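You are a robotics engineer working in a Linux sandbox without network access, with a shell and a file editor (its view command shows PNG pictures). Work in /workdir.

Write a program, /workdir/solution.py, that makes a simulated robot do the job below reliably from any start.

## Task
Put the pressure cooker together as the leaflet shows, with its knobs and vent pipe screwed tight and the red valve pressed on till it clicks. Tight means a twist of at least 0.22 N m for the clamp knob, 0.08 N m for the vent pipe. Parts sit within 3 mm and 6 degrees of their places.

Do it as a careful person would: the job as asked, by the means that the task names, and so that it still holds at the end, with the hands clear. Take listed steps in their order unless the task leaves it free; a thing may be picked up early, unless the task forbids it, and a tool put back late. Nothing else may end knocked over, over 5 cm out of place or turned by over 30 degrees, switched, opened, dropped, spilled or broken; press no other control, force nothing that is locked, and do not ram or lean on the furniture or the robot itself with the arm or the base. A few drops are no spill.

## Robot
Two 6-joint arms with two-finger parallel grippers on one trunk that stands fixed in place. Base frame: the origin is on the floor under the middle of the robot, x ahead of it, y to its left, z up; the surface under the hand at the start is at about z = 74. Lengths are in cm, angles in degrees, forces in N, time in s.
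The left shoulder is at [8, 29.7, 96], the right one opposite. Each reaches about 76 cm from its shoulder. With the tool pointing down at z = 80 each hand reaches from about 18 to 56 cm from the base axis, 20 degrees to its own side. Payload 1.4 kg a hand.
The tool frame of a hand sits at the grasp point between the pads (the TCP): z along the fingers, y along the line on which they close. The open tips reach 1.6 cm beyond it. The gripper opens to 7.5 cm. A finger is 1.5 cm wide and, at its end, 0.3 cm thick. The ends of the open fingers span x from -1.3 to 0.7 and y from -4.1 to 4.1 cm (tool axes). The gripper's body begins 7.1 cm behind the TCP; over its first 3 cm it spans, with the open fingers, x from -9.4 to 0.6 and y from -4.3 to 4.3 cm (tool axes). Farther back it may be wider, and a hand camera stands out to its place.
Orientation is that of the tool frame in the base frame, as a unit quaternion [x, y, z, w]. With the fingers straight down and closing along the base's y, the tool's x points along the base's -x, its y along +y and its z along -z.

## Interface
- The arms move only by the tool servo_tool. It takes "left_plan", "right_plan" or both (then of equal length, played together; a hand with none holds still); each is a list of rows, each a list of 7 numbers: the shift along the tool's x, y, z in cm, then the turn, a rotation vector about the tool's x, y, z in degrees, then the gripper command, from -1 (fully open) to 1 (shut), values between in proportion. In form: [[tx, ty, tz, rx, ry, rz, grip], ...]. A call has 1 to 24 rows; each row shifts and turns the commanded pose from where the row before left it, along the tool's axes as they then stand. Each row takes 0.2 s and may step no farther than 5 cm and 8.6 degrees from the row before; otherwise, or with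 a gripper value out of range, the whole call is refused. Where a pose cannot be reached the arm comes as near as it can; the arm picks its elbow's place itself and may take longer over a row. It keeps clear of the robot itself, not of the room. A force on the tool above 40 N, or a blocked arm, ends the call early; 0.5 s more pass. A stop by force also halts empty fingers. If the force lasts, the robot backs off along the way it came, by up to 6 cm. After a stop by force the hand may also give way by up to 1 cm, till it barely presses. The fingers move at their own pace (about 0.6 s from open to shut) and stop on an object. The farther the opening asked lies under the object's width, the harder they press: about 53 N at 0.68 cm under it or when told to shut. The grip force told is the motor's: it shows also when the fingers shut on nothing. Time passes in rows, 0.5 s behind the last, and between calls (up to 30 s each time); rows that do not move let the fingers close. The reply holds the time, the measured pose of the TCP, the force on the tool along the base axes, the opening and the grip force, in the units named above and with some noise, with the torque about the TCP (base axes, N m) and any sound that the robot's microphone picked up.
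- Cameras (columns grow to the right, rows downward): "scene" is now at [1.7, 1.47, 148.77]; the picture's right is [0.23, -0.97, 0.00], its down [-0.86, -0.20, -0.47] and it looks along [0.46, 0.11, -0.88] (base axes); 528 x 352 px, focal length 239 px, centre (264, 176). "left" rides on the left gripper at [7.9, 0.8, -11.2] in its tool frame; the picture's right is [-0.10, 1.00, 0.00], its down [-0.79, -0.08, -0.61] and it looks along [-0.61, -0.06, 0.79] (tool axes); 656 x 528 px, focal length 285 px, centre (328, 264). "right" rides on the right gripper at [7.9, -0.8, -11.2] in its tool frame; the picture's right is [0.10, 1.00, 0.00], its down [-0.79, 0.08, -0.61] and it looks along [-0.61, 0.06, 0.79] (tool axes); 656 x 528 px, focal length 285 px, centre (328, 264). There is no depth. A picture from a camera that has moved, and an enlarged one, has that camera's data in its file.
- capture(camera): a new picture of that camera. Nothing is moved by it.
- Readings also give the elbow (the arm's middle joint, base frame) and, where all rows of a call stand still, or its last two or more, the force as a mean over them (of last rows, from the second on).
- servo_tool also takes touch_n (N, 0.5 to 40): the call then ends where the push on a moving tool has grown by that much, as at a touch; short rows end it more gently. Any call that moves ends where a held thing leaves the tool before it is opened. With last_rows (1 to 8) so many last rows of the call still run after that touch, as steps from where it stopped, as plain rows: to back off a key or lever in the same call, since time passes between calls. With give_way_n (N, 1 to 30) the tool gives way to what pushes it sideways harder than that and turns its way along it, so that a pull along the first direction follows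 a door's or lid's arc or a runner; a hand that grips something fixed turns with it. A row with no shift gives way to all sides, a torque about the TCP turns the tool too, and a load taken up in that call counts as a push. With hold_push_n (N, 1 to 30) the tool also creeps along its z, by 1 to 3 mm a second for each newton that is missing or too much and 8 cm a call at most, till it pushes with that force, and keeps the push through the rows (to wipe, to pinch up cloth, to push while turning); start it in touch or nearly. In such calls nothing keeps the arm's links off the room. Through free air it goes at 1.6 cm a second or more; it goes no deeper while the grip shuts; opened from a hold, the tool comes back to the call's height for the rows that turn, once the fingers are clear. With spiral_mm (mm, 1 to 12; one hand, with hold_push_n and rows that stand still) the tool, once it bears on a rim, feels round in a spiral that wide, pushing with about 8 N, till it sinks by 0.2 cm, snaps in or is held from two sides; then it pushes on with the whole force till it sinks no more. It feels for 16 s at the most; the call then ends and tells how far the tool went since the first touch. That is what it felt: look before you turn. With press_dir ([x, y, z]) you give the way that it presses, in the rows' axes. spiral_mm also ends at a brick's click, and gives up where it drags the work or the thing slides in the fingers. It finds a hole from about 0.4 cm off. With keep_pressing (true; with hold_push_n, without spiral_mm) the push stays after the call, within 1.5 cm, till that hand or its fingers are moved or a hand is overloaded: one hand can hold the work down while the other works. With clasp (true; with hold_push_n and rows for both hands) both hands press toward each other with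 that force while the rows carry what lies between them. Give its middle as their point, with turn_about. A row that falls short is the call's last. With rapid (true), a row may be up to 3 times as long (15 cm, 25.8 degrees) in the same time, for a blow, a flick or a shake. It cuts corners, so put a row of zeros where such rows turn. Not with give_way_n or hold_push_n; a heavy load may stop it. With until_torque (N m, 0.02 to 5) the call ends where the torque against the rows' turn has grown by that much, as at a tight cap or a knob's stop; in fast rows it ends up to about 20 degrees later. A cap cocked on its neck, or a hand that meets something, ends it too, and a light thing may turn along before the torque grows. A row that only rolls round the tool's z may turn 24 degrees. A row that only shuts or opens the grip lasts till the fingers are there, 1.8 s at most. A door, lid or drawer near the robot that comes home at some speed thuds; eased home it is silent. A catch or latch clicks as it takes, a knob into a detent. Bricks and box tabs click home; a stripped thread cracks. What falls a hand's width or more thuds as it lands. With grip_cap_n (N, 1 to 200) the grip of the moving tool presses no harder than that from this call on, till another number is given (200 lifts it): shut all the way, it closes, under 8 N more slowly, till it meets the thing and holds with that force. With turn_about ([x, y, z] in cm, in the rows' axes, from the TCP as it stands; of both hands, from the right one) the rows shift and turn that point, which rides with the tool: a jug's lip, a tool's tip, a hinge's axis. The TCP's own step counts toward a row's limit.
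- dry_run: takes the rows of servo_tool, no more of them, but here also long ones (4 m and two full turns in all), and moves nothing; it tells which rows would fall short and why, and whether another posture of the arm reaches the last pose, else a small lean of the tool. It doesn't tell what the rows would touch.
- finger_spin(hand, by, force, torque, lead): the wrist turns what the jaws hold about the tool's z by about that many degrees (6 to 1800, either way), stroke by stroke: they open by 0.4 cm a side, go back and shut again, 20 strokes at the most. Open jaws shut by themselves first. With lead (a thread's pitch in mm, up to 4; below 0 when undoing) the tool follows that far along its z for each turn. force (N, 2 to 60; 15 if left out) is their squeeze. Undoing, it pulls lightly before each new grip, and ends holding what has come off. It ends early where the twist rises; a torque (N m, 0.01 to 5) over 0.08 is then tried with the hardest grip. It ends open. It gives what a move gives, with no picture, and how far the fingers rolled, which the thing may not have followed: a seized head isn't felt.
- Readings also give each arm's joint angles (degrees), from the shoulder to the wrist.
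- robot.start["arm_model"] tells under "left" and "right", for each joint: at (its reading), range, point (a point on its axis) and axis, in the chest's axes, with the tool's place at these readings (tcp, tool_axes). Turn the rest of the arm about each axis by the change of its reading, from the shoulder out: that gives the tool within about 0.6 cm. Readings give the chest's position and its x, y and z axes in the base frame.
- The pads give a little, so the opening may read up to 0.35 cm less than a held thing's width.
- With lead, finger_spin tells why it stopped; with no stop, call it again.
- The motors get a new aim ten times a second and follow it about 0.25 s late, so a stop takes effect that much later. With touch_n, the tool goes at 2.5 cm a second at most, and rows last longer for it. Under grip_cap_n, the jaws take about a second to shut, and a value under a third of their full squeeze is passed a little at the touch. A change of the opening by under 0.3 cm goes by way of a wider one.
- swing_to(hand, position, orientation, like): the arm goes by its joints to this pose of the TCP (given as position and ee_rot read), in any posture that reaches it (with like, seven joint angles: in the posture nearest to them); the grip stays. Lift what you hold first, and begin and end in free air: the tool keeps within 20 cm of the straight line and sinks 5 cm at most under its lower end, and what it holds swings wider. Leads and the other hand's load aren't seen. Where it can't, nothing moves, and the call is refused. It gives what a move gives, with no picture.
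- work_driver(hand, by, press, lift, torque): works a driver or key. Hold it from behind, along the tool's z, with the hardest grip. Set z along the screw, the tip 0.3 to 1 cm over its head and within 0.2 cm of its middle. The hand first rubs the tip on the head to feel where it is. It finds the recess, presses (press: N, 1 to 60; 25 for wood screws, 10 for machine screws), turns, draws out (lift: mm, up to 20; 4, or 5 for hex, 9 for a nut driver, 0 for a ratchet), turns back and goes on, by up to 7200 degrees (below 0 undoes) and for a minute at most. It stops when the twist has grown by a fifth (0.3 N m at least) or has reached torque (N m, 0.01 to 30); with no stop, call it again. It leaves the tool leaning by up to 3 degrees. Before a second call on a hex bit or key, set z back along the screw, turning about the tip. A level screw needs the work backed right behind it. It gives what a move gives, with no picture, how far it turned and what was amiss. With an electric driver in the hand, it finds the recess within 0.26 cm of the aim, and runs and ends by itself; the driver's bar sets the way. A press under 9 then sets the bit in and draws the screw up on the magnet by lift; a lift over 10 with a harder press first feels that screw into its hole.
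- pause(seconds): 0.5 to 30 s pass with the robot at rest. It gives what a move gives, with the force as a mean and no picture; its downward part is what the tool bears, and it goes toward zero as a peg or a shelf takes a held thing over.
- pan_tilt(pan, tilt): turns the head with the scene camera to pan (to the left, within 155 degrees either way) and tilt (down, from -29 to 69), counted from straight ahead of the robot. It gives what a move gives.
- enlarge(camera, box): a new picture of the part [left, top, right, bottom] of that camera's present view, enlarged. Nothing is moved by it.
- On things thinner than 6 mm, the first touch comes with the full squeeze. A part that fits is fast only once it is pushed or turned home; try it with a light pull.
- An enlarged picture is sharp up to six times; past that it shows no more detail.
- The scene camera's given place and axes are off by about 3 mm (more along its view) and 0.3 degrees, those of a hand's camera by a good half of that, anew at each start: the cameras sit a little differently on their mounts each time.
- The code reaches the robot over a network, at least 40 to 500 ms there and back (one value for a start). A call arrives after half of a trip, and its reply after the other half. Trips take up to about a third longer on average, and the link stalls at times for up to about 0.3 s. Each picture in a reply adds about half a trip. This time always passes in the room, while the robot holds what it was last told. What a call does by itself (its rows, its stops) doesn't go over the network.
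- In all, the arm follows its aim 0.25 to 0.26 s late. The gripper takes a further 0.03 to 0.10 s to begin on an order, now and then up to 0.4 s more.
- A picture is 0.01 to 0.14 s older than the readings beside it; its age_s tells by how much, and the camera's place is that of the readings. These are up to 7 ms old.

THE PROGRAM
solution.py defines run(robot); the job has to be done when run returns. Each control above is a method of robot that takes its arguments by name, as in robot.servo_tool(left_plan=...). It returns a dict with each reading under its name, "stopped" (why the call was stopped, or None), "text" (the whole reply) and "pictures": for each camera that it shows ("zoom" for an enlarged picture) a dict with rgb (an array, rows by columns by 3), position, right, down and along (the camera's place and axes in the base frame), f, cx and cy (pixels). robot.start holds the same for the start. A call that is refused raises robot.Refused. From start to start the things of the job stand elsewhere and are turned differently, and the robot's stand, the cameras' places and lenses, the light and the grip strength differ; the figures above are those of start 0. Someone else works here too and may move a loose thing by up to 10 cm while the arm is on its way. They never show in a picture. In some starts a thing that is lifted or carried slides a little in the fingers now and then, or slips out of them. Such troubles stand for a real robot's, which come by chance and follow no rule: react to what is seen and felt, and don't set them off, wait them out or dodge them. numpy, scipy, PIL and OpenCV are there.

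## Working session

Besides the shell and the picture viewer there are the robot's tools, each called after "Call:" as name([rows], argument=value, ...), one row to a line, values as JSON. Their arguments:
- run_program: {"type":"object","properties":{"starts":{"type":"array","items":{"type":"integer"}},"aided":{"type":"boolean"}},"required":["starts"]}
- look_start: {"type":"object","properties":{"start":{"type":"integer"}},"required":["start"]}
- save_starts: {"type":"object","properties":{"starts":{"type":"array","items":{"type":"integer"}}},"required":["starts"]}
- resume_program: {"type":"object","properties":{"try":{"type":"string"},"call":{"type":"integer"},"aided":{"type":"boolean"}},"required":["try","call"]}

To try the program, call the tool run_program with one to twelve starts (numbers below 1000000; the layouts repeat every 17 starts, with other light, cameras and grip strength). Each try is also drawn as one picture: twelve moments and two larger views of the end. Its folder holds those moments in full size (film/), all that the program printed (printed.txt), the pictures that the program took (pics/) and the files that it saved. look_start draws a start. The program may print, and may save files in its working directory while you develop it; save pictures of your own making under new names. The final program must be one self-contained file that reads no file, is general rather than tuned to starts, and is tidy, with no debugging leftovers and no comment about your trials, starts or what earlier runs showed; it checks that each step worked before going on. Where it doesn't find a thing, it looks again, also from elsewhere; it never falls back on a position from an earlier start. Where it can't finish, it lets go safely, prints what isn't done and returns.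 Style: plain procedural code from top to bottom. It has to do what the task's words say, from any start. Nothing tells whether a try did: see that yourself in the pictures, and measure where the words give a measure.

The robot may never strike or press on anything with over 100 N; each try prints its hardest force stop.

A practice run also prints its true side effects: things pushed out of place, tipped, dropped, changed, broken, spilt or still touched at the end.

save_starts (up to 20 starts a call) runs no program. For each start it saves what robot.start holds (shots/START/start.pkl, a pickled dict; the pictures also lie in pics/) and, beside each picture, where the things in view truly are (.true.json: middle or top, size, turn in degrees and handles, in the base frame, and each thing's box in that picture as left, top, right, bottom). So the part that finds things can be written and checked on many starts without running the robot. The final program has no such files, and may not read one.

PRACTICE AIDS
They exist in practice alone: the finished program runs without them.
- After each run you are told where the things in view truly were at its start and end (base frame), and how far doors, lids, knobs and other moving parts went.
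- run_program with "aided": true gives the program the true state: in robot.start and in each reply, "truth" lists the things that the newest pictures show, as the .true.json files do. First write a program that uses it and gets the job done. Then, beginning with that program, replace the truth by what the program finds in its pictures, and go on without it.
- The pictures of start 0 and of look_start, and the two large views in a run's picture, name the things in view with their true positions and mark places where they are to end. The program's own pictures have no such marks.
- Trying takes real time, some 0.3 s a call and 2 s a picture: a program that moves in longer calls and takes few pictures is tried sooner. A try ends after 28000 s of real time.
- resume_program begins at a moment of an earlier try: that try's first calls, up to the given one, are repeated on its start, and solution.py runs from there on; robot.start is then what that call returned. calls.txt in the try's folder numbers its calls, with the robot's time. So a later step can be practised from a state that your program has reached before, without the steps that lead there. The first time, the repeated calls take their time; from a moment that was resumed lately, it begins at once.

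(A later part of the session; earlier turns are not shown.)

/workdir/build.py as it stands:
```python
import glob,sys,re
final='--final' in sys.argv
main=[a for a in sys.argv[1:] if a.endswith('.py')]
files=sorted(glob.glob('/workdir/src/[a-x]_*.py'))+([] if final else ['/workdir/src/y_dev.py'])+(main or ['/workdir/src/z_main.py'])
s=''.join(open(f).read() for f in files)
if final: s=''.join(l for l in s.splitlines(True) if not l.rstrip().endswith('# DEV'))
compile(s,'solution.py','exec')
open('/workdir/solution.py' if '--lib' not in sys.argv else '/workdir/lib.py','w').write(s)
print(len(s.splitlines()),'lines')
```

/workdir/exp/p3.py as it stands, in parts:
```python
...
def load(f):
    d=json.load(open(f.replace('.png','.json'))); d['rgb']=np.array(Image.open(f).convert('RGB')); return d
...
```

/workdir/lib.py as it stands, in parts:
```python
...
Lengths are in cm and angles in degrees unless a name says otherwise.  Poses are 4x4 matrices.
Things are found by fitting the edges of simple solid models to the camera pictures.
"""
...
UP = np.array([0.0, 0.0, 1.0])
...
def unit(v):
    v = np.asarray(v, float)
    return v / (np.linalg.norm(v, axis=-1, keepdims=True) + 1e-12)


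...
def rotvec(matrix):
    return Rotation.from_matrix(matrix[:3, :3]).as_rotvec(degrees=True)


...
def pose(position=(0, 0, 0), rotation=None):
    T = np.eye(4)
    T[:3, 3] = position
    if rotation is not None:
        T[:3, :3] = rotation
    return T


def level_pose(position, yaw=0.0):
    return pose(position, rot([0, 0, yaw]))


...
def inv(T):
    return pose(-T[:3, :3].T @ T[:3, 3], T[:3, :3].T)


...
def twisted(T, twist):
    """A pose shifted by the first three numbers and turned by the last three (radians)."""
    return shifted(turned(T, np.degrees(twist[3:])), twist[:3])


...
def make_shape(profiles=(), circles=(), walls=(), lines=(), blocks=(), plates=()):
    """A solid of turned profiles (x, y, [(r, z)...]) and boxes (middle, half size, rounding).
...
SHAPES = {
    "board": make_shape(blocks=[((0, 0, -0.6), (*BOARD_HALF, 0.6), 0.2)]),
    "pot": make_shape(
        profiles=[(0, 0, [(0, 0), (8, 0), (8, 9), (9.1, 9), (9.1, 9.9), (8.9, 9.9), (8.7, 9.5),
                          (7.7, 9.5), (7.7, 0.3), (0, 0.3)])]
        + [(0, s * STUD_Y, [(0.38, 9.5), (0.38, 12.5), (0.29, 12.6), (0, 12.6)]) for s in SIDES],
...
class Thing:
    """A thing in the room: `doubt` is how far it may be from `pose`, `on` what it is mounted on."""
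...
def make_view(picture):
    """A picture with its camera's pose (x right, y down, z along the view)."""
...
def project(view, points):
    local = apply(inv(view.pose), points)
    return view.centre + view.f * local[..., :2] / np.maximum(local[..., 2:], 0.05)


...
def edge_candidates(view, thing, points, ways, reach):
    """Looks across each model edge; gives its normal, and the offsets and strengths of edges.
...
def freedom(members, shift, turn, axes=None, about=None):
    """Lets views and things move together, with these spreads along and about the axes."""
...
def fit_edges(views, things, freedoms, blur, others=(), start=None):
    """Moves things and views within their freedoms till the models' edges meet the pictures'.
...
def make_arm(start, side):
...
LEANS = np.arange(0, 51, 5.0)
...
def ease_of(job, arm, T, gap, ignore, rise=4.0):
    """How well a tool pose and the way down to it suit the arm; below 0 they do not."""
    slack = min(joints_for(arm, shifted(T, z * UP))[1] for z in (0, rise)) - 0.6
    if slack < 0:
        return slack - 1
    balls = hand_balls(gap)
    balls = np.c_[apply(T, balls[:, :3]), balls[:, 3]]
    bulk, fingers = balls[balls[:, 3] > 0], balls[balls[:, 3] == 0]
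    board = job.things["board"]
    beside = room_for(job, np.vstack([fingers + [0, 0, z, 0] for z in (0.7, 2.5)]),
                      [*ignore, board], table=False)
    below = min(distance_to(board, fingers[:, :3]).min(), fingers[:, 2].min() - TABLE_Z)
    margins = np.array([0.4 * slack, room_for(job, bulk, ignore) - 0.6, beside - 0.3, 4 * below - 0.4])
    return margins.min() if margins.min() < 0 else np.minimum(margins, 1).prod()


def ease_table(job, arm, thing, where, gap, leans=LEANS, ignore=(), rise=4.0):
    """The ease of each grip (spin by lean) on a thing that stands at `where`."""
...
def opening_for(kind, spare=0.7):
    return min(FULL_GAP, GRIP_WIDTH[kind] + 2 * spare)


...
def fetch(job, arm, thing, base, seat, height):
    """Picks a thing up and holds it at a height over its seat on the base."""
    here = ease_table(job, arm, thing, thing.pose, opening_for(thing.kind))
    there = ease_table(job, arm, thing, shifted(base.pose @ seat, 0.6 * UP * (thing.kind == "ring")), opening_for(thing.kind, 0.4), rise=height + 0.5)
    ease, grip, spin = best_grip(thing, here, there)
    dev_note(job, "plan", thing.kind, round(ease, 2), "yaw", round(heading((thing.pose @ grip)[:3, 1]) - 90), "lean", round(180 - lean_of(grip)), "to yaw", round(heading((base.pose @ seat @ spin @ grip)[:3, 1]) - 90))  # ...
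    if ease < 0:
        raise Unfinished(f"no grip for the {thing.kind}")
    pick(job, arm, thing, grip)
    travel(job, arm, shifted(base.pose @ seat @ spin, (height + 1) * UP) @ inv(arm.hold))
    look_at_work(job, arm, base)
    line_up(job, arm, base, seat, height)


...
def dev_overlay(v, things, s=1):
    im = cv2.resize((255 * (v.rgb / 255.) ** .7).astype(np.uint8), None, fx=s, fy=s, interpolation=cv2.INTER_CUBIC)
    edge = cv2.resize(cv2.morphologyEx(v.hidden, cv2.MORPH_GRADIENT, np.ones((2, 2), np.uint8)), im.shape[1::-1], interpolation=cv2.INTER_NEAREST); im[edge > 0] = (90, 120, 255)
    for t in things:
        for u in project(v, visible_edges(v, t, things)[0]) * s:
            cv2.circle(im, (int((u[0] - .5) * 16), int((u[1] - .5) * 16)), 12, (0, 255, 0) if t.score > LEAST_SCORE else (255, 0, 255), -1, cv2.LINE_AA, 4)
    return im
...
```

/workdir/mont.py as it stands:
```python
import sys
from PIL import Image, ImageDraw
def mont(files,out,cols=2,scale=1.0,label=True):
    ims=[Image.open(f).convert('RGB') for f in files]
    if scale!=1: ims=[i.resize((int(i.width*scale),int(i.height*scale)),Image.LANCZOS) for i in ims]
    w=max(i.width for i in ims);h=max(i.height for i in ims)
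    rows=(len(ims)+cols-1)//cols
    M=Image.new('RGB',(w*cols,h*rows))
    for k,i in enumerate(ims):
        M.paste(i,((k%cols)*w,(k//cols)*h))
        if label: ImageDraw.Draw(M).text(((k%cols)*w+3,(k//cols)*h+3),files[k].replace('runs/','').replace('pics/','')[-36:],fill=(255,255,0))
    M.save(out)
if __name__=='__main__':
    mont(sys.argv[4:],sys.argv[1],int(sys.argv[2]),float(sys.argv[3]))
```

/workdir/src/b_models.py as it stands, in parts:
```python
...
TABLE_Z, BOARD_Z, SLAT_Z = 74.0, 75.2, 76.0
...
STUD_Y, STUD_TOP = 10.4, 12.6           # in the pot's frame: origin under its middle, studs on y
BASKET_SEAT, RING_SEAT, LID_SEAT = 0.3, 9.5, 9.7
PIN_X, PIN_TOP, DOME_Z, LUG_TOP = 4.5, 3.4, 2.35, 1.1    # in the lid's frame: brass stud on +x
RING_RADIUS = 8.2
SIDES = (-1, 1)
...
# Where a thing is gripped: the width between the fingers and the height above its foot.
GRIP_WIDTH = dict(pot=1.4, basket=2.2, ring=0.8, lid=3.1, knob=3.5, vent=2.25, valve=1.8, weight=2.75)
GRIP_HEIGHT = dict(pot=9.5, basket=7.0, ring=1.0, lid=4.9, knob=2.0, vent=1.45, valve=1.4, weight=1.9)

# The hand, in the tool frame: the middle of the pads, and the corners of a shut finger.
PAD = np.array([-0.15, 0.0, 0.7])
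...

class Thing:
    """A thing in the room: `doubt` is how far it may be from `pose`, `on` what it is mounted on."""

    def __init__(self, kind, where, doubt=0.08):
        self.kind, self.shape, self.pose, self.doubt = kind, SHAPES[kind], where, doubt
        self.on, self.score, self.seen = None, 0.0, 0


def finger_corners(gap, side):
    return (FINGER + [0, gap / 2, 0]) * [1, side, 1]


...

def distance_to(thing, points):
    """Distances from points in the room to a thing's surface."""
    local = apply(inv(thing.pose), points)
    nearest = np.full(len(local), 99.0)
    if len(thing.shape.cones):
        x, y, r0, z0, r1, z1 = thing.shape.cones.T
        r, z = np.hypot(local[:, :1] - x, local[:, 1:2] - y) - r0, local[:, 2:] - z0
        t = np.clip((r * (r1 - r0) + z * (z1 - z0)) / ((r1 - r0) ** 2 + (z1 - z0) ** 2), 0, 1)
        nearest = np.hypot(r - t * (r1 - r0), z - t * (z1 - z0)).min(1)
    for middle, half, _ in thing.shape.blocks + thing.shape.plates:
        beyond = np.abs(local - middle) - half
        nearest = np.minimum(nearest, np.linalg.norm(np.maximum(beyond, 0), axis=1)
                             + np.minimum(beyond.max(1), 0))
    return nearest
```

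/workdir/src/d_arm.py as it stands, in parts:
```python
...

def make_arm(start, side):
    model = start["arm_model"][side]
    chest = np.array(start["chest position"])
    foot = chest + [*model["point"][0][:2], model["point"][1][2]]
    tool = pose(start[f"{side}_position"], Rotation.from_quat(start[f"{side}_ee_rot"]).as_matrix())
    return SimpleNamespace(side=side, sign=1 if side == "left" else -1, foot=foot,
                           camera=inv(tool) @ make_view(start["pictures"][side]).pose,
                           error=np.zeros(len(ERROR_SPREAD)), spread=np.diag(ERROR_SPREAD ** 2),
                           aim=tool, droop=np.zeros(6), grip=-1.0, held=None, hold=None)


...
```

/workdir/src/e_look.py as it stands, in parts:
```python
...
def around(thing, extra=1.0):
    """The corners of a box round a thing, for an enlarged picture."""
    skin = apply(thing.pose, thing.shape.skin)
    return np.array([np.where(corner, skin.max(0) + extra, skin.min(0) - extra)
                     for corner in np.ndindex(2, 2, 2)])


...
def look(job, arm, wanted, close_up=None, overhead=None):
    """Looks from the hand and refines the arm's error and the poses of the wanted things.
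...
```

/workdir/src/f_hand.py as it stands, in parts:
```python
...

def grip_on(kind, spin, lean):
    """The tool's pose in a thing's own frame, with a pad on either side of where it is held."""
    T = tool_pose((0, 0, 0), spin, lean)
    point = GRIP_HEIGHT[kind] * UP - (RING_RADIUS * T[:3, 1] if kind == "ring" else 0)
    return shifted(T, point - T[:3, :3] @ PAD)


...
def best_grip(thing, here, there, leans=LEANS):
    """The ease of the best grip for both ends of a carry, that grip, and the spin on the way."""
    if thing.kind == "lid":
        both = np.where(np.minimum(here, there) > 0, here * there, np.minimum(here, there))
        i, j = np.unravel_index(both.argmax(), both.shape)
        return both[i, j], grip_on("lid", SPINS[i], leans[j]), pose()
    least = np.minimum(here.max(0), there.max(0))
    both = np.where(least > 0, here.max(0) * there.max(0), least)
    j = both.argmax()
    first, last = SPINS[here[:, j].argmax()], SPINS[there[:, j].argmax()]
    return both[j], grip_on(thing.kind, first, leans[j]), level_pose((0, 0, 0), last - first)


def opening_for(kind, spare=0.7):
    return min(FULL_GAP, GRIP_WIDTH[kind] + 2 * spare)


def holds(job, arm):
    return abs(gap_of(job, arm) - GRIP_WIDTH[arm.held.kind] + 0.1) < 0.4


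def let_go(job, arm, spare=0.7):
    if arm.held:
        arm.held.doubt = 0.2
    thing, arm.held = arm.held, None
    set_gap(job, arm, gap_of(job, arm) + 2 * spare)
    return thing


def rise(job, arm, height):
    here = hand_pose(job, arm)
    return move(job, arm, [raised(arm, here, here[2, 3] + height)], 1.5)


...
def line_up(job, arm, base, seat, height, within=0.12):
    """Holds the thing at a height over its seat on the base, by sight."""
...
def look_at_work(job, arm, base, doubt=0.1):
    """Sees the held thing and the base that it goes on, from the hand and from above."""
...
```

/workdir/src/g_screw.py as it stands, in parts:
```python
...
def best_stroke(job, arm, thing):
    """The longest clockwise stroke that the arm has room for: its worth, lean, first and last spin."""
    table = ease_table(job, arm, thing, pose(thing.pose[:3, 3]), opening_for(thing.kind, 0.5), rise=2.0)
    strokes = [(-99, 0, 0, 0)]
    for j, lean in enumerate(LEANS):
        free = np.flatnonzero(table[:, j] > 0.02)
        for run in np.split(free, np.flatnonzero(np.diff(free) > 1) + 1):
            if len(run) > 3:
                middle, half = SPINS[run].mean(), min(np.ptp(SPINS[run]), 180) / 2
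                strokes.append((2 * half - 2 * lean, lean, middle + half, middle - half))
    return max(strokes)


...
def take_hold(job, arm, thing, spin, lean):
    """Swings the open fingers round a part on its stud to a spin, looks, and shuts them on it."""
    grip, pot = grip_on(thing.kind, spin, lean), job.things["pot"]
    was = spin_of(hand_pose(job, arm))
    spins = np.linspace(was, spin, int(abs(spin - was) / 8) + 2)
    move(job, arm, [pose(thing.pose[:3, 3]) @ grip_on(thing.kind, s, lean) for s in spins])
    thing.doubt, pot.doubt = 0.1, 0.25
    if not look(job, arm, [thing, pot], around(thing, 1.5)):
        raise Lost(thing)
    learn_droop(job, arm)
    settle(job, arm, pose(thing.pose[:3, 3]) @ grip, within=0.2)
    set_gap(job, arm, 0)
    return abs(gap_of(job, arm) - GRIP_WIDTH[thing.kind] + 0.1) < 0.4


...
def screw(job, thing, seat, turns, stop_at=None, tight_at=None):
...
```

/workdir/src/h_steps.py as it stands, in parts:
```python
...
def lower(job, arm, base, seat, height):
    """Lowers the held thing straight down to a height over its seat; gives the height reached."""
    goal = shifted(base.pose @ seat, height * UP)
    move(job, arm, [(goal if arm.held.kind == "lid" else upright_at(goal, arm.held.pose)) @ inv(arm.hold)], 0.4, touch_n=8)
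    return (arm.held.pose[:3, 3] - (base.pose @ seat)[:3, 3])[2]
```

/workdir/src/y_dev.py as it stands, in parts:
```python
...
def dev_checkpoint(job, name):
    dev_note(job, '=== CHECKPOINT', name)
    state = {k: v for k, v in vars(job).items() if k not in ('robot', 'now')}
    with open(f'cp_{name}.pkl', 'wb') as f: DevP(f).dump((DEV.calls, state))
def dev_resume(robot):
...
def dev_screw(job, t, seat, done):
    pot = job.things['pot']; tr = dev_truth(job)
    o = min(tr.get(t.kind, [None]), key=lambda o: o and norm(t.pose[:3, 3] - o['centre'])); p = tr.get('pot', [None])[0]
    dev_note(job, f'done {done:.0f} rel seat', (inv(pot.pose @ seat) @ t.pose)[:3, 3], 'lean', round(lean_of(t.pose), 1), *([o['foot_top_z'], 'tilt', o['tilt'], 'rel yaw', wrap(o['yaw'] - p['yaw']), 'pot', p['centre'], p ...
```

```bash
cd /workdir && grep -v "look OK\|CHECKP" $(ls -d runs/*/ | tail -1)printed.txt | cut -c1-220
```

```text
[403 599s] done 190 rel seat [-0.1   0.27 -0.08] lean 1.8 [86.0, 88.6] tilt 0 rel yaw 69.0 pot [49.4, 6.3, 81.5] -94.0
[406 602s] done 210 rel seat [-0.1   0.27 -0.08] lean 1.8 [86.0, 88.6] tilt 0 rel yaw 65.0 pot [49.3, 6.3, 81.5] -94.0
[409 604s] done 270 rel seat [-0.1   0.27 -0.08] lean 1.8 [86.0, 88.6] tilt 0 rel yaw 62.0 pot [49.3, 6.3, 81.5] -95.0
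[412 607s] done 300 rel seat [-0.1   0.27 -0.08] lean 1.8 [86.0, 88.6] tilt 0 rel yaw 60.0 pot [49.3, 6.4, 81.5] -96.0
[415 610s] done 360 rel seat [-0.1   0.27 -0.08] lean 1.8 [86.0, 88.6] tilt 0 rel yaw 57.0 pot [49.4, 6.5, 81.5] -97.0
[417 612s] screw knob left 5.0 75.0 -105.0
[417 612s] travel [ 12.   -55.01 100.99] via 0 lack 0.0
[420 621s] travel [49.79 16.85 92.48] via 0 lack 0.0
[435 641s] done 0 rel seat [ 0.07  0.12 -0.15] lean 0.7 [86.1, 88.7] tilt 0 rel yaw -11.0 pot [49.5, 6.5, 81.5] -98.0
[436 647s] stroke None [0.  2.4 0.2] [-0.25  0.04  0.07]
[442 657s] done 179 rel seat [ 0.03  0.08 -0.14] lean 1.1 [86.0, 88.6] tilt 0 rel yaw 171.0 pot [49.6, 6.8, 81.5] -99.0
[443 663s] call 23 [51.32 17.31 88.83] F [-2.5  2.8 -1.3] T [-0.24 -0.08 -0.12] gap 3.46 stopped in row 14 (left hand): the torque grew by the amount asked; the commanded pose is now the measured one ['stopped in row 14 
[443 663s] stroke stopped in row 14 (left hand): the torque grew by the amount asked; the commanded pose is now the measured one [-2.5  2.8 -1.3] [-0.24 -0.08 -0.12]
[446 665s] done 250 rel seat [ 0.03  0.08 -0.14] lean 1.1 [86.0, 88.6] tilt 0 rel yaw 72.0 pot [49.8, 6.8, 81.5] -101.0
[449 668s] done 340 rel seat [ 0.03  0.08 -0.14] lean 1.1 [86.0, 88.6] tilt 0 rel yaw 69.0 pot [49.9, 6.8, 81.5] -101.0
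[{'name': 'pressure cooker pot', 'centre': [49.9, 6.8, 81.5], 'size': [25.6, 18.2, 12.6], 'yaw': -101.0, 'tilt': 0, 'foot_top_z': [75.2, 87.8]}, {'name': 'sealing ring', 'centre': [49.9, 6.8, 85.1], 'size': [17.2, 17.2, 
[451 670s] plan vent 0.33 yaw -30 lean 35 to yaw -38
[452 674s] travel [38.95 15.76 82.14] via 88 lack 0.0
[464 685s]   TRUTH vent [39.4, 15.5, 77.2] yaw -22.0 tilt 0 | mine [39.41 15.39 77.1 ] -90.0 0.7
[466 688s] picked vent gap 2.24
[467 688s] hold [-0.39  0.52  1.87] lean 34.43559781911159
[467 688s] travel [53.66  6.72 91.91] via 94 lack 0.0
[471 691s] line_up vent 1.7 miss [0.27 0.44 0.91] [-0.02 -0.17 -0.  ]
[475 694s] line_up vent 1.7 miss [ 0.18 -0.02 -0.06] [ 0.08 -0.23  0.  ]
[479 697s] line_up vent 1.7 miss [ 0.18 -0.02 -0.12] [ 0.25 -0.19 -0.  ]
[483 700s] line_up vent 1.7 miss [ 0.08 -0.1  -0.21] [0.03 0.09 0.  ]
[489 704s] line_up vent 1.7 miss [ 0.01 -0.03 -0.21] [-0.04  0.11  0.  ]
lower 0.4125593799824543
[492 708s] done 0 rel seat [0.25 0.02 0.48] lean 1.1 [87.9, 91.9] tilt 1 rel yaw 70.0 pot [49.9, 6.8, 81.5] -101.0
[494 711s] screw vent left 40.0 37.5 -90.0
[494 711s] travel [ 12.   -55.01 100.99] via 0 lack 0.0
[496 714s] travel [53.95  6.18 94.31] via 0 lack 0.0
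[509 727s] done 0 rel seat [0.05 0.16 0.31] lean 0.6 [87.6, 91.6] tilt 0 rel yaw 68.0 pot [49.9, 6.8, 81.5] -101.0
[510 731s] stroke None [-2.4  1.1  0. ] [0.01 0.03 0.01]
[514 736s] look FAIL 8 hand [-0.08  0.02 -0.03] [-0.22 -0.16  0.17] lid:0.08/393(0.45) knob:0.00/104(0.98) knob:0.08/108 vent:0.40/231(0.67) board:0.46/62
Traceback (most recent call last):
  File "solution.py", line 1303, in run
    arm = screw(job, v, sV, 7, 0.12)
  File "solution.py", line 1115, in screw
    take_hold(job, arm, thing, first, lean)
    ~~~~~~~~~^^^^^^^^^^^^^^^^^^^^^^^^^^^^^^
  File "solution.py", line 1079, in take_hold
    raise Lost(thing)
<run_path>.Lost: <<run_path>.Thing object at 0x7fa3ca3d28b0>
```

```bash
cd /workdir && ls runs/017_start2/film runs/017_start2/looks | tr '\n' ' ' | cut -c1-900; python3 mont.py /tmp/m.png 1 1 runs/017_start2/looks/0492_left.jpg runs/017_start2/looks/0507_left.jpg runs/017_start2/looks/0514_left.jpg
```

```text
runs/017_start2/film: 00_591s.png 01_591s.png 02_626s.png 03_626s.png 04_663s.png 05_663s.png 06_698s.png 07_698s.png 08_736s.png 09_736s.png 10_737s.png 11_737s.png  runs/017_start2/looks: 0423.pkl 0423_left.jpg 0427.pkl 0427_left.jpg 0433.pkl 0433_left.jpg 0440.pkl 0440_left.jpg 0455.pkl 0455_left.jpg 0458.pkl 0458_left.jpg 0463.pkl 0463_left.jpg 0467.pkl 0467_left.jpg 0471.pkl 0471_left.jpg 0475.pkl 0475_left.jpg 0479.pkl 0479_left.jpg 0483.pkl 0483_left.jpg 0489.pkl 0489_left.jpg 0492.pkl 0492_left.jpg 0499.pkl 0499_left.jpg 0503.pkl 0503_left.jpg 0507.pkl 0507_left.jpg 0514.pkl 0514_left.jpg 
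```

View /tmp/m.png

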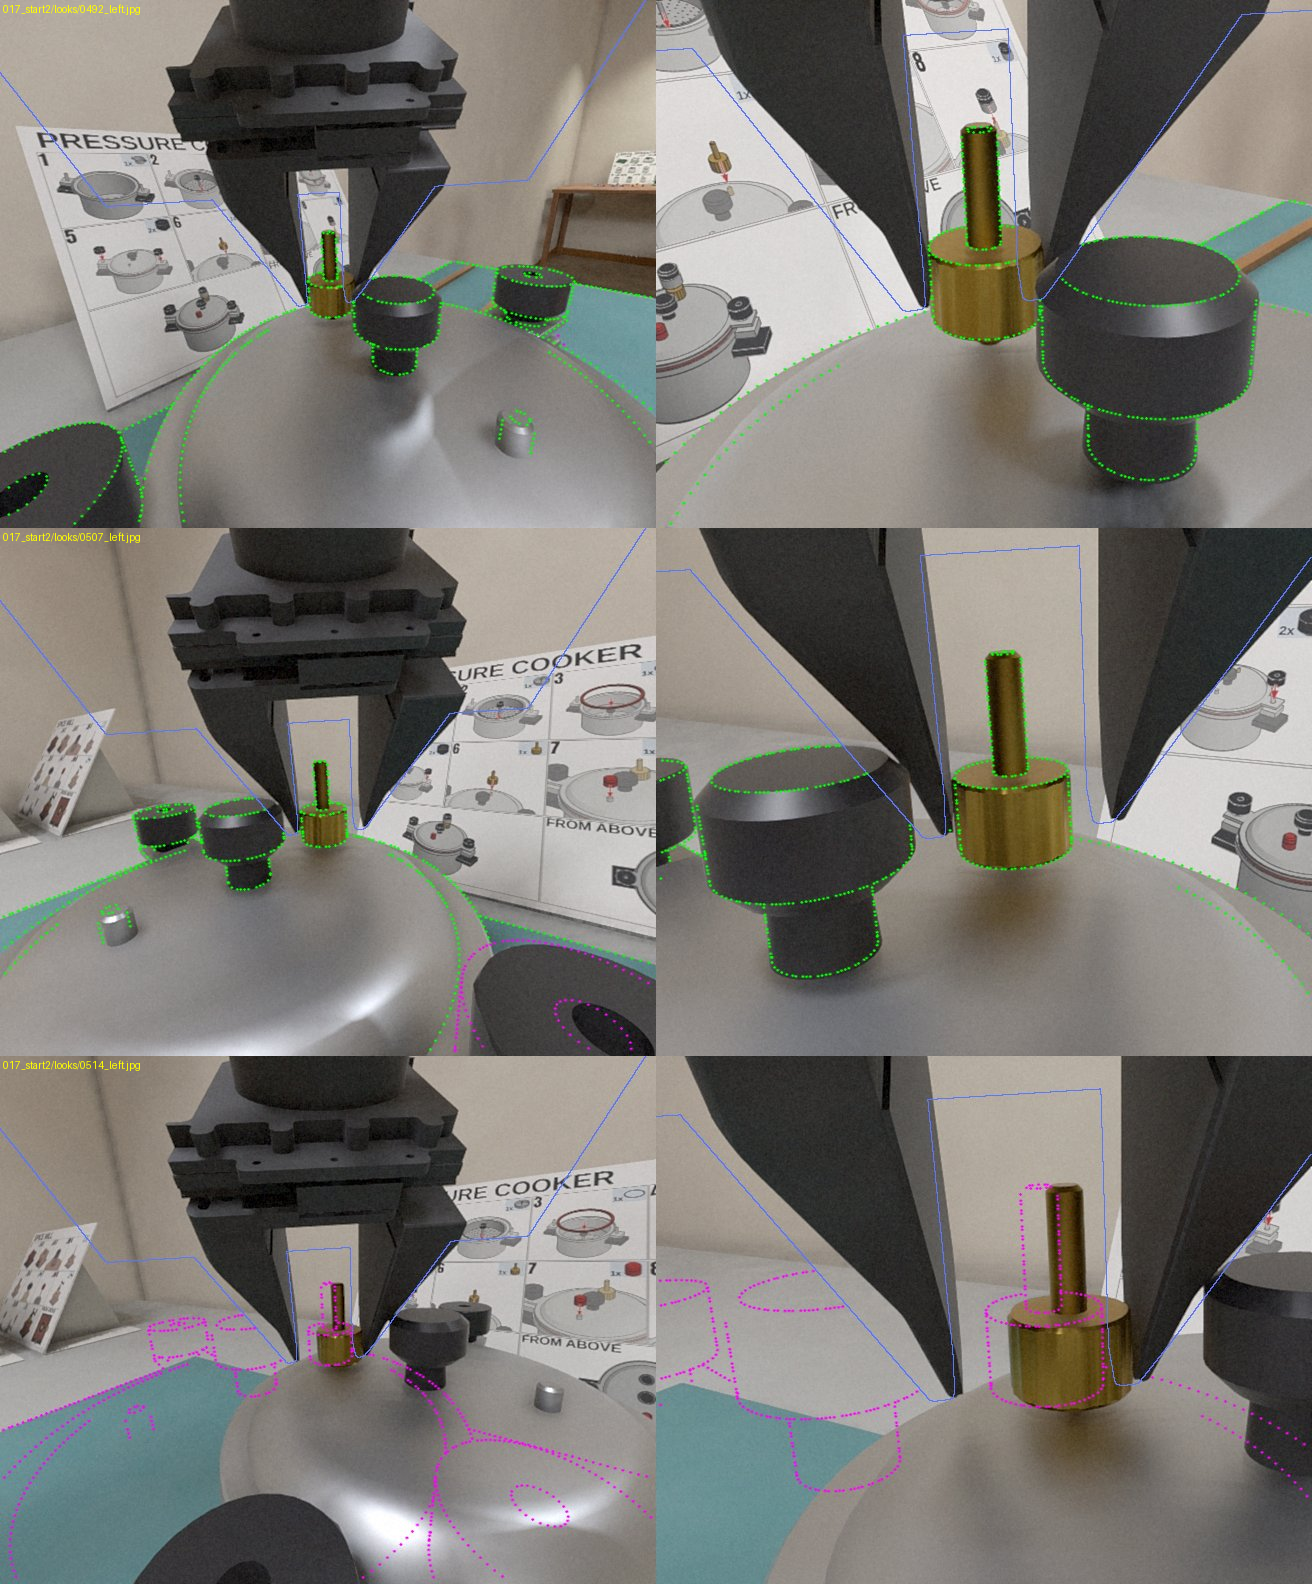

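```bash
cd /workdir
python3 - <<'E'
import cv2,numpy as np
ims=[]
for n in (0,2,4,7):
    row=[]
    for s in ('left','right'):
        im=cv2.imread(f'/workdir/shots/{n}/pics/000_{s}.png')
        row.append(cv2.resize((255*(im[230:430,168:488]/255.)**.6).astype(np.uint8),None,fx=2,fy=2,interpolation=cv2.INTER_CUBIC))
    ims.append(np.hstack(row))
cv2.imwrite('/tmp/m.png',np.vstack(ims[:3]))
E
```

```text
(no output)
```

View /tmp/m.png

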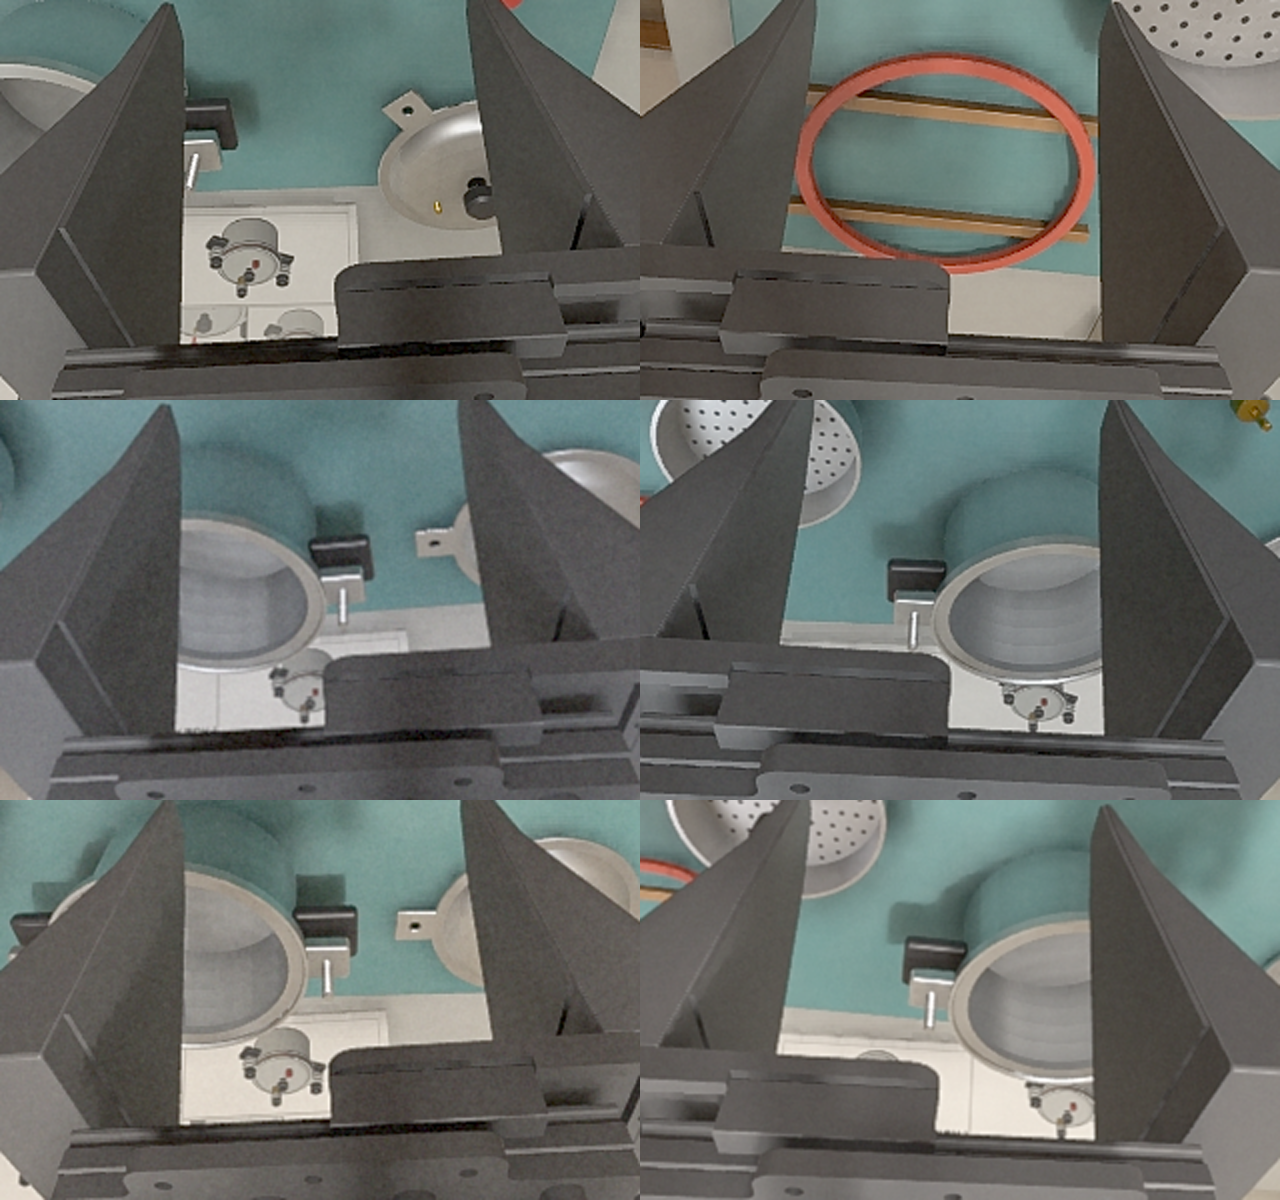

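```bash
cd /workdir && python3 build.py --lib >/dev/null && cat > exp/t_fing.py <<'E'
import sys; sys.path.insert(0,'/workdir')
from lib import *
import lib
g=3.75
OUT=np.array([(0.4,0.3,1.5),(0.62,0.55,0.0),(0.7,1.2,-2.0),(0.7,2.0,-4.0)])
INN=np.array([(-0.4,0,1.5),(-1.2,0,0),(-4.3,0,-4.2)])
def segs():
    return [(P,i,s) for P in (OUT,INN) for i in range(len(P)-1) for s in (-1,1)]
def pt(p,s): return (p+[0,g,0])*[1,s,1]
def shape():
    return make_shape(lines=[(pt(P[i],s),pt(P[i+1],s)) for P,i,s in segs()],plates=[((0,0,-9),(.1,.1,.1),0)])
data=[]
for n in range(17):
    st=pickle.load(open(f'/workdir/shots/{n}/start.pkl','rb'))
    for side in ('left','right'):
        arm=make_arm(st,side); v=make_view(st['pictures'][side]); data.append((n,side,arm.camera,v,st[f'{side}_finger_gap']))
print(sorted(set(d[4] for d in data)))
for it in range(8):
    SHAPES['fingers']=shape(); SHAPES['fingers'].size=20
    J=[];r=[];tw=[];sc=[]
    for n,side,cam,v,gap in data:
        v.pose=cam.copy(); t=Thing('fingers',pose())
        fit_edges([v],[t],[freedom([v],[.2]*3,[.2]*3)],(7,5,3.5,2.5,1.8,1.3))
        tw.append(np.r_[v.pose[:3,3]-cam[:3,3],rotvec(v.pose@inv(cam))]*([1,1,1,1,1,1] if side=='left' else [1,-1,1,-1,1,-1])); sc.append(t.score)
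    tw=np.array(tw); m=tw.mean(0)
    for (n,side,cam,v,gap) in data:
        k=np.array([1,1,1,1,1,1] if side=='left' else [1,-1,1,-1,1,-1]); fit=v.pose.copy()
        ref=twisted(fit,-np.r_[(m*k)[:3],np.radians((m*k)[3:])]*[1,0,1,0,1,0])
        for P,i,s in segs():
            ts=np.linspace(.1,.9,6)[:,None]; pts=pt(P[i],s)*(1-ts)+pt(P[i+1],s)*ts; w=np.tile(unit(pt(P[i+1],s)-pt(P[i],s)),(6,1))
            v.pose=fit; nrm,off,st=edge_candidates(v,t,pts,w,5); px=project(v,pts)
            b=(st*np.exp(-.5*(off/3)**2)).argmax(1); o=off[np.arange(6),b]; ok=st[np.arange(6),b]>.6
            v.pose=ref; px2=project(v,pts); d=np.array([0,s,0.]) if P is OUT else np.array([1.,0,0])
            dn=((project(v,pts+.01*d)-px2)*nrm).sum(1)/.01
            for q in np.flatnonzero(ok):
                row=np.zeros(7); j=i+(0 if P is OUT else 4); row[j]=dn[q]*(1-ts[q,0]); row[j+1]=dn[q]*ts[q,0]; J.append(row); r.append(o[q]+(px[q]-px2[q])@nrm[q])
        v.pose=fit
    J=np.array(J);r=np.array(r); x=np.linalg.solve(J.T@J+20*np.eye(7),J.T@r)
    OUT[:,1]+=x[:4]; INN[:,0]+=x[4:]
    print(it,'mean',m,'sd',tw.std(0),'score',np.mean(sc).round(2),np.min(sc).round(2),'res',(r-J@x).std().round(2),OUT[:,1],INN[:,0])
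print(tw[:12])
cv2.imwrite('/tmp/m.png',np.vstack([np.hstack([dev_overlay(data[k][3],[t],3)[660:1140,540:1440] for k in ks]) for ks in ((0,1),(8,9))])[...,::-1])
E
python3 exp/t_fing.py
```

```text
[7.49, 7.5, 7.51]
0 mean [ 0.28  0.02 -0.15  0.05  0.01 -0.02] sd [0.17 0.11 0.16 0.04 0.03 0.03] score 0.8 0.77 res 1.02 [0.25 0.41 0.86 1.77] [-0.5  -1.78 -4.58]
1 mean [-0.    0.   -0.   -0.02 -0.04  0.02] sd [0.17 0.11 0.16 0.04 0.03 0.03] score 0.82 0.8 res 0.47 [0.39 0.44 0.85 1.77] [-0.5  -1.84 -4.52]
2 mean [-0.    0.   -0.   -0.04 -0.    0.03] sd [0.17 0.11 0.16 0.04 0.03 0.03] score 0.83 0.8 res 0.45 [0.4  0.44 0.86 1.77] [-0.51 -1.85 -4.51]
3 mean [-0.    0.    0.   -0.04 -0.    0.03] sd [0.17 0.11 0.16 0.04 0.03 0.03] score 0.83 0.8 res 0.45 [0.4  0.44 0.86 1.77] [-0.51 -1.85 -4.51]
4 mean [-0.    0.    0.   -0.04 -0.    0.03] sd [0.17 0.11 0.16 0.04 0.03 0.03] score 0.83 0.8 res 0.45 [0.4  0.44 0.86 1.77] [-0.51 -1.85 -4.51]
5 mean [-0.    0.    0.   -0.04 -0.    0.03] sd [0.17 0.11 0.16 0.04 0.03 0.03] score 0.83 0.8 res 0.45 [0.4  0.44 0.86 1.77] [-0.51 -1.85 -4.51]
6 mean [-0.    0.   -0.   -0.04 -0.    0.03] sd [0.17 0.11 0.16 0.04 0.03 0.03] score 0.83 0.8 res 0.45 [0.4  0.44 0.86 1.77] [-0.51 -1.85 -4.51]
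7 mean [-0.    0.    0.   -0.04 -0.    0.03] sd [0.17 0.11 0.16 0.04 0.03 0.03] score 0.83 0.8 res 0.45 [0.4  0.44 0.86 1.77] [-0.51 -1.85 -4.51]
[[-0.06 -0.09  0.11  0.01 -0.02  0.03]
 [-0.11  0.03  0.08 -0.11 -0.04  0.06]
 [ 0.19  0.05 -0.28 -0.03 -0.01  0.02]
 [-0.12  0.07  0.24 -0.01  0.01 -0.01]
 [ 0.08  0.23 -0.06 -0.04  0.   -0.03]
 [-0.34 -0.08  0.16 -0.03 -0.05  0.04]
 [ 0.06  0.04  0.22 -0.01  0.04  0.01]
 [ 0.24  0.02 -0.15 -0.06  0.03  0.05]
 [-0.06  0.15 -0.17 -0.03 -0.04 -0.01]
 [-0.02 -0.16  0.03 -0.01 -0.02  0.06]
 [ 0.02  0.    0.04  0.01  0.01  0.01]
 [ 0.    0.13 -0.06 -0.04  0.01 -0.01]]
```

View /tmp/m.png

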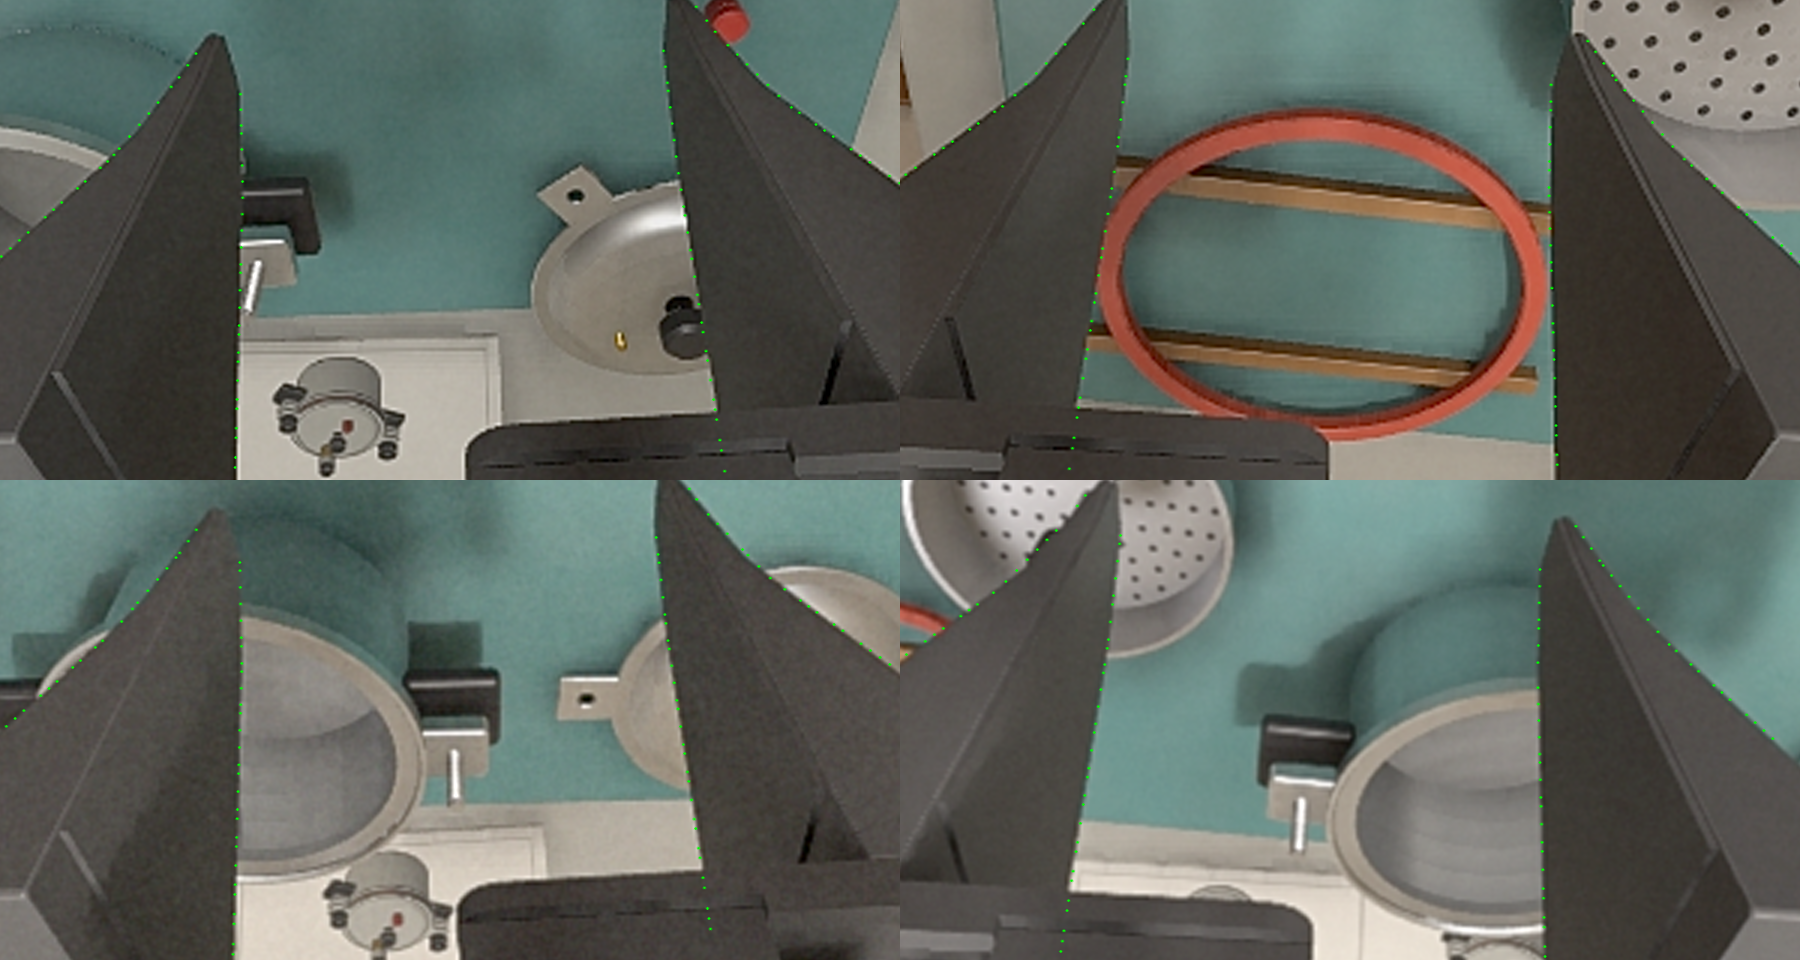

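```bash
cd /workdir && python3 - <<'E'
import re
p='src/b_models.py'; s=open(p).read()
a=s.index("# The hand, in the tool frame"); b=s.index("class Thing")
s=s[:a]+'''# The hand, in the tool frame: the middle of the pads, cuts through a finger (z, x from, x to,
# thickness), and the outer and inner outline of an open finger as the hand's camera sees it.
FULL_GAP = 7.5
PAD = np.array([-0.15, 0.0, 0.7])
FINGER_CUTS = np.array([(-5.7, -5.5, 0.7, 2.5), (-2, -2.8, 0.7, 0.9), (0, -1.3, 0.65, 0.5), (1.6, -0.4, 0.4, 0.35)])
FINGER_OUTLINES = (np.array([(0.4, 4.15, 1.5), (0.62, 4.19, 0), (0.7, 4.61, -2), (0.7, 5.52, -4)]),
                   np.array([(-0.51, 3.75, 1.5), (-1.85, 3.75, 0), (-4.51, 3.75, -4.2)]))
SHAPES["fingers"] = make_shape(
    lines=[(a * [1, s, 1], b * [1, s, 1]) for line in FINGER_OUTLINES for a, b in zip(line, line[1:]) for s in SIDES],
    plates=[((-4.4, 0, -9), (5, 4.3, 2), 0)])


'''+s[b:]
a=s.index("def finger_corners"); b=s.index("def distance_to")
s=s[:a]+'''def finger_points(gap, side):
    """Points all over a finger, in the tool frame."""
    points = []
    for z in np.r_[-5.7, -4.5, -3.5, np.linspace(-2.6, 1.6, 8)]:
        first, last, thickness = (np.interp(z, FINGER_CUTS[:, 0], column) for column in FINGER_CUTS.T[1:])
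        points += [(x, gap / 2, z) for x in (first, last)]
        points += [(x, gap / 2 + thickness, z) for x in np.linspace(first, last, 4)]
    return np.array(points) * [1, side, 1]


@lru_cache(maxsize=64)
def hand_balls(gap):
    """The hand with its camera as rows of (x, y, z, radius) in the tool frame."""
    balls = [(8.6, 0, -12.2, 3.2), (4, 0, -12.5, 1.2), (-4.4, 0, -12, 4), (-4.4, 0, -17, 4)]
    balls += [(x, y, -8, 1.8) for x in (-1, -4.4, -7.8) for y in np.linspace(-1, 1, 4) * (gap / 2 + 1)]
    return np.array(balls + [(*p, 0) for side in SIDES for p in finger_points(gap, side)], float)


'''+s[b:]
open(p,'w').write(s)
p='src/e_look.py'; s=open(p).read(); s=s.replace("finger_corners","finger_points"); open(p,'w').write(s)
p='src/d_arm.py'; s=open(p).read()
s=s.replace('''    return SimpleNamespace(side=side, sign=1 if side == "left" else -1, foot=foot,
                           camera=inv(tool) @ make_view(start["pictures"][side]).pose,
''','''    return SimpleNamespace(side=side, sign=1 if side == "left" else -1, foot=foot,
                           camera=camera_mount(start["pictures"][side], tool),
''')
s=s.replace('''def make_arm(start, side):''','''def camera_mount(picture, tool):
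    """Where a hand's camera sits in the tool frame, made out from how it sees the open fingers."""
    view, fingers = make_view(picture), Thing("fingers", tool)
    given = view.pose
    fit_edges([view], [fingers], [freedom([view], [0.2] * 3, [0.2] * 3)], (7, 5, 3.5, 2.5, 1.8, 1.3))
    return inv(tool) @ (view.pose if fingers.score > 0.7 else given)


def make_arm(start, side):''')
open(p,'w').write(s)
p='src/f_hand.py'; s=open(p).read()
s=s.replace("for z in (0.7, 2.5)]","for z in (0, 1.2, 2.5)]")
open(p,'w').write(s)
p='src/h_steps.py'; s=open(p).read()
s=s.replace('0.6 * UP * (thing.kind == "ring")','1.0 * UP * (thing.kind == "ring")')
open(p,'w').write(s)
E
python3 build.py --lib && cat > exp/t_str.py <<'E'
import sys; sys.path.insert(0,'/workdir')
from lib import *
import lib
st=pickle.load(open('/workdir/shots/2/start.pkl','rb'))
arms={s:make_arm(st,s) for s in ('left','right')}
for s in arms: print(arms[s].camera[:3,3])
for px,py,yaw in ((49.9,6.8,-11),(48,6.5,0),(51.4,6.8,0),(51.4,6.8,-10),(51.4,6.8,10)):
    P=level_pose([px,py,BOARD_Z],yaw)
    T=dict(board=Thing('board',pose([55,0,BOARD_Z])),pot=Thing('pot',P),lid=Thing('lid',P@pose(LID_SEAT*UP)))
    for i,s in enumerate(SIDES): T[f'k{i}']=Thing('knob',P@pose([0,s*STUD_Y,LID_SEAT+LUG_TOP]))
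    T['vent']=Thing('vent',P@pose([PIN_X,0,LID_SEAT+DOME_Z]))
    job=SimpleNamespace(things=T,arms=arms)
    t0=time.time()
    print((px,py,yaw),[(n,s,tuple(map(float,best_stroke(job,arms[s],T[n])[1:]))) for n,s in (('k0','right'),('k0','left'),('k1','left'),('vent','left'),('vent','right'))],round(time.time()-t0,1))
    if yaw==-11:
        tab=ease_table(job,arms['left'],T['vent'],pose(T['vent'].pose[:3,3]),opening_for('vent',.5),rise=2)
        for j,l in enumerate(LEANS): print(int(l),''.join('#' if v>.3 else '+' if v>0.02 else '.' for v in tab[:,j]))
E
python3 exp/t_str.py
```

```text
1286 lines
[  7.9    0.88 -11.33]
[  7.52  -0.79 -11.17]
(49.9, 6.8, -11) [('k0', 'right', (20.0, 112.5, -45.0)), ('k0', 'left', (30.0, 15.0, -97.5)), ('k1', 'left', (10.0, 75.0, -105.0)), ('vent', 'left', (30.0, 22.5, -45.0)), ('vent', 'right', (0.0, 0.0, 0.0))] 2.7
0 ................................................
5 ................................................
10 ................................................
15 ................................................
20 ................................................
25 ..................++++++++......................
30 ..................++++++++++....................
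35 .............+.....++++++++.....................
40 .............+......+++++.......................
45 ............+.........++........................
50 ................................................
(48, 6.5, 0) [('k0', 'right', (15.0, 105.0, -45.0)), ('k0', 'left', (35.0, 22.5, -97.5)), ('k1', 'left', (0.0, 71.25, -108.75)), ('vent', 'left', (20.0, 7.5, -45.0)), ('vent', 'right', (0.0, 0.0, 0.0))] 2.7
(51.4, 6.8, 0) [('k0', 'right', (35.0, 97.5, -37.5)), ('k0', 'left', (35.0, 7.5, -82.5)), ('k1', 'left', (10.0, 75.0, -105.0)), ('vent', 'left', (30.0, 7.5, -30.0)), ('vent', 'right', (0.0, 0.0, 0.0))] 2.7
(51.4, 6.8, -10) [('k0', 'right', (25.0, 97.5, -37.5)), ('k0', 'left', (35.0, 15.0, -90.0)), ('k1', 'left', (15.0, 67.5, -97.5)), ('vent', 'left', (30.0, 7.5, -45.0)), ('vent', 'right', (0.0, 0.0, 0.0))] 2.6
(51.4, 6.8, 10) [('k0', 'right', (35.0, 90.0, -30.0)), ('k0', 'left', (35.0, 0.0, -75.0)), ('k1', 'left', (5.0, 75.0, -105.0)), ('vent', 'left', (25.0, 0.0, -30.0)), ('vent', 'right', (0.0, 0.0, 0.0))] 2.5
```

```bash
cd /workdir && python3 - <<'E'
import re,glob
p='src/b_models.py'; s=open(p).read()
a=s.index("GRIP_WIDTH = "); b=s.index("# The hand, in the tool frame")
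s=s[:a]+'''GRIPS = dict(basket=(2.2, 7.0), ring=(0.8, 1.0), lid=(3.1, 4.9), knob=(3.5, 2.0), vent=(2.25, 1.45),
             valve=(1.8, 1.4), weight=(2.75, 1.9))
PIPE_GRIP = (0.7, 3.1)

'''+s[b:]
s=s.replace('''        self.on, self.score, self.seen = None, 0.0, 0
''','''        self.width, self.grip_height = GRIPS.get(kind, (0, 0))
        self.on, self.score, self.seen = None, 0.0, 0
''')
open(p,'w').write(s)
for p in ['src/f_hand.py','src/g_screw.py','src/h_steps.py']:
    s=open(p).read()
    s=s.replace("grip_on(thing.kind,","grip_on(thing,").replace("opening_for(thing.kind","opening_for(thing").replace("GRIP_WIDTH[thing.kind]","thing.width")
    s=s.replace("def grip_on(kind,","def grip_on(thing,").replace('GRIP_HEIGHT[kind] * UP - (RING_RADIUS * T[:3, 1] if kind == "ring" else 0)','thing.grip_height * UP - (RING_RADIUS * T[:3, 1] if thing.kind == "ring" else 0)')
    s=s.replace('grip_on("lid",','grip_on(thing,').replace("def opening_for(kind,","def opening_for(thing,").replace("GRIP_WIDTH[kind]","thing.width").replace("GRIP_WIDTH[arm.held.kind]","arm.held.width")
    open(p,'w').write(s)
E
grep -n "GRIP_" src/[a-x]_*.py
cat > exp/s5.py <<'E'


def run(robot):
    job = dev_resume(robot)
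    L, R = job.arms["left"], job.arms["right"]
    T = job.things; pot = T["pot"]; lid = T["lid"]
    st = pickle.load(open('/workdir/shots/2/start.pkl', 'rb'))
    for s in job.arms: job.arms[s].camera = make_arm(st, s).camera
    del T["ring"], T["basket"]
    for n, s in (("knob0", 1), ("knob1", -1)): T[n].pose = pot.pose @ pose([0, s * STUD_Y, LID_SEAT + LUG_TOP])
    v = T["vent"]
    sV = pose([PIN_X, 0, LID_SEAT + DOME_Z])
    look_at_work(job, L, pot)
    line_up(job, L, pot, sV, 1.5)
    print('lower', lower(job, L, pot, sV, 0.0))
    look(job, L, [v, pot], around(v, 1.5)); dev_screw(job, v, sV, 0)
    let_go(job, L, 0.4); v.on = pot
    rise(job, L, 4)
    v.width, v.grip_height = PIPE_GRIP
    arm = screw(job, v, sV, 7, 0.12)
    dev_checkpoint(job, "ventstop")
E
python3 build.py exp/s5.py; echo /workdir/runs/017_start2/cp_ventover.pkl > resume.txt
```

```text
1308 lines
```

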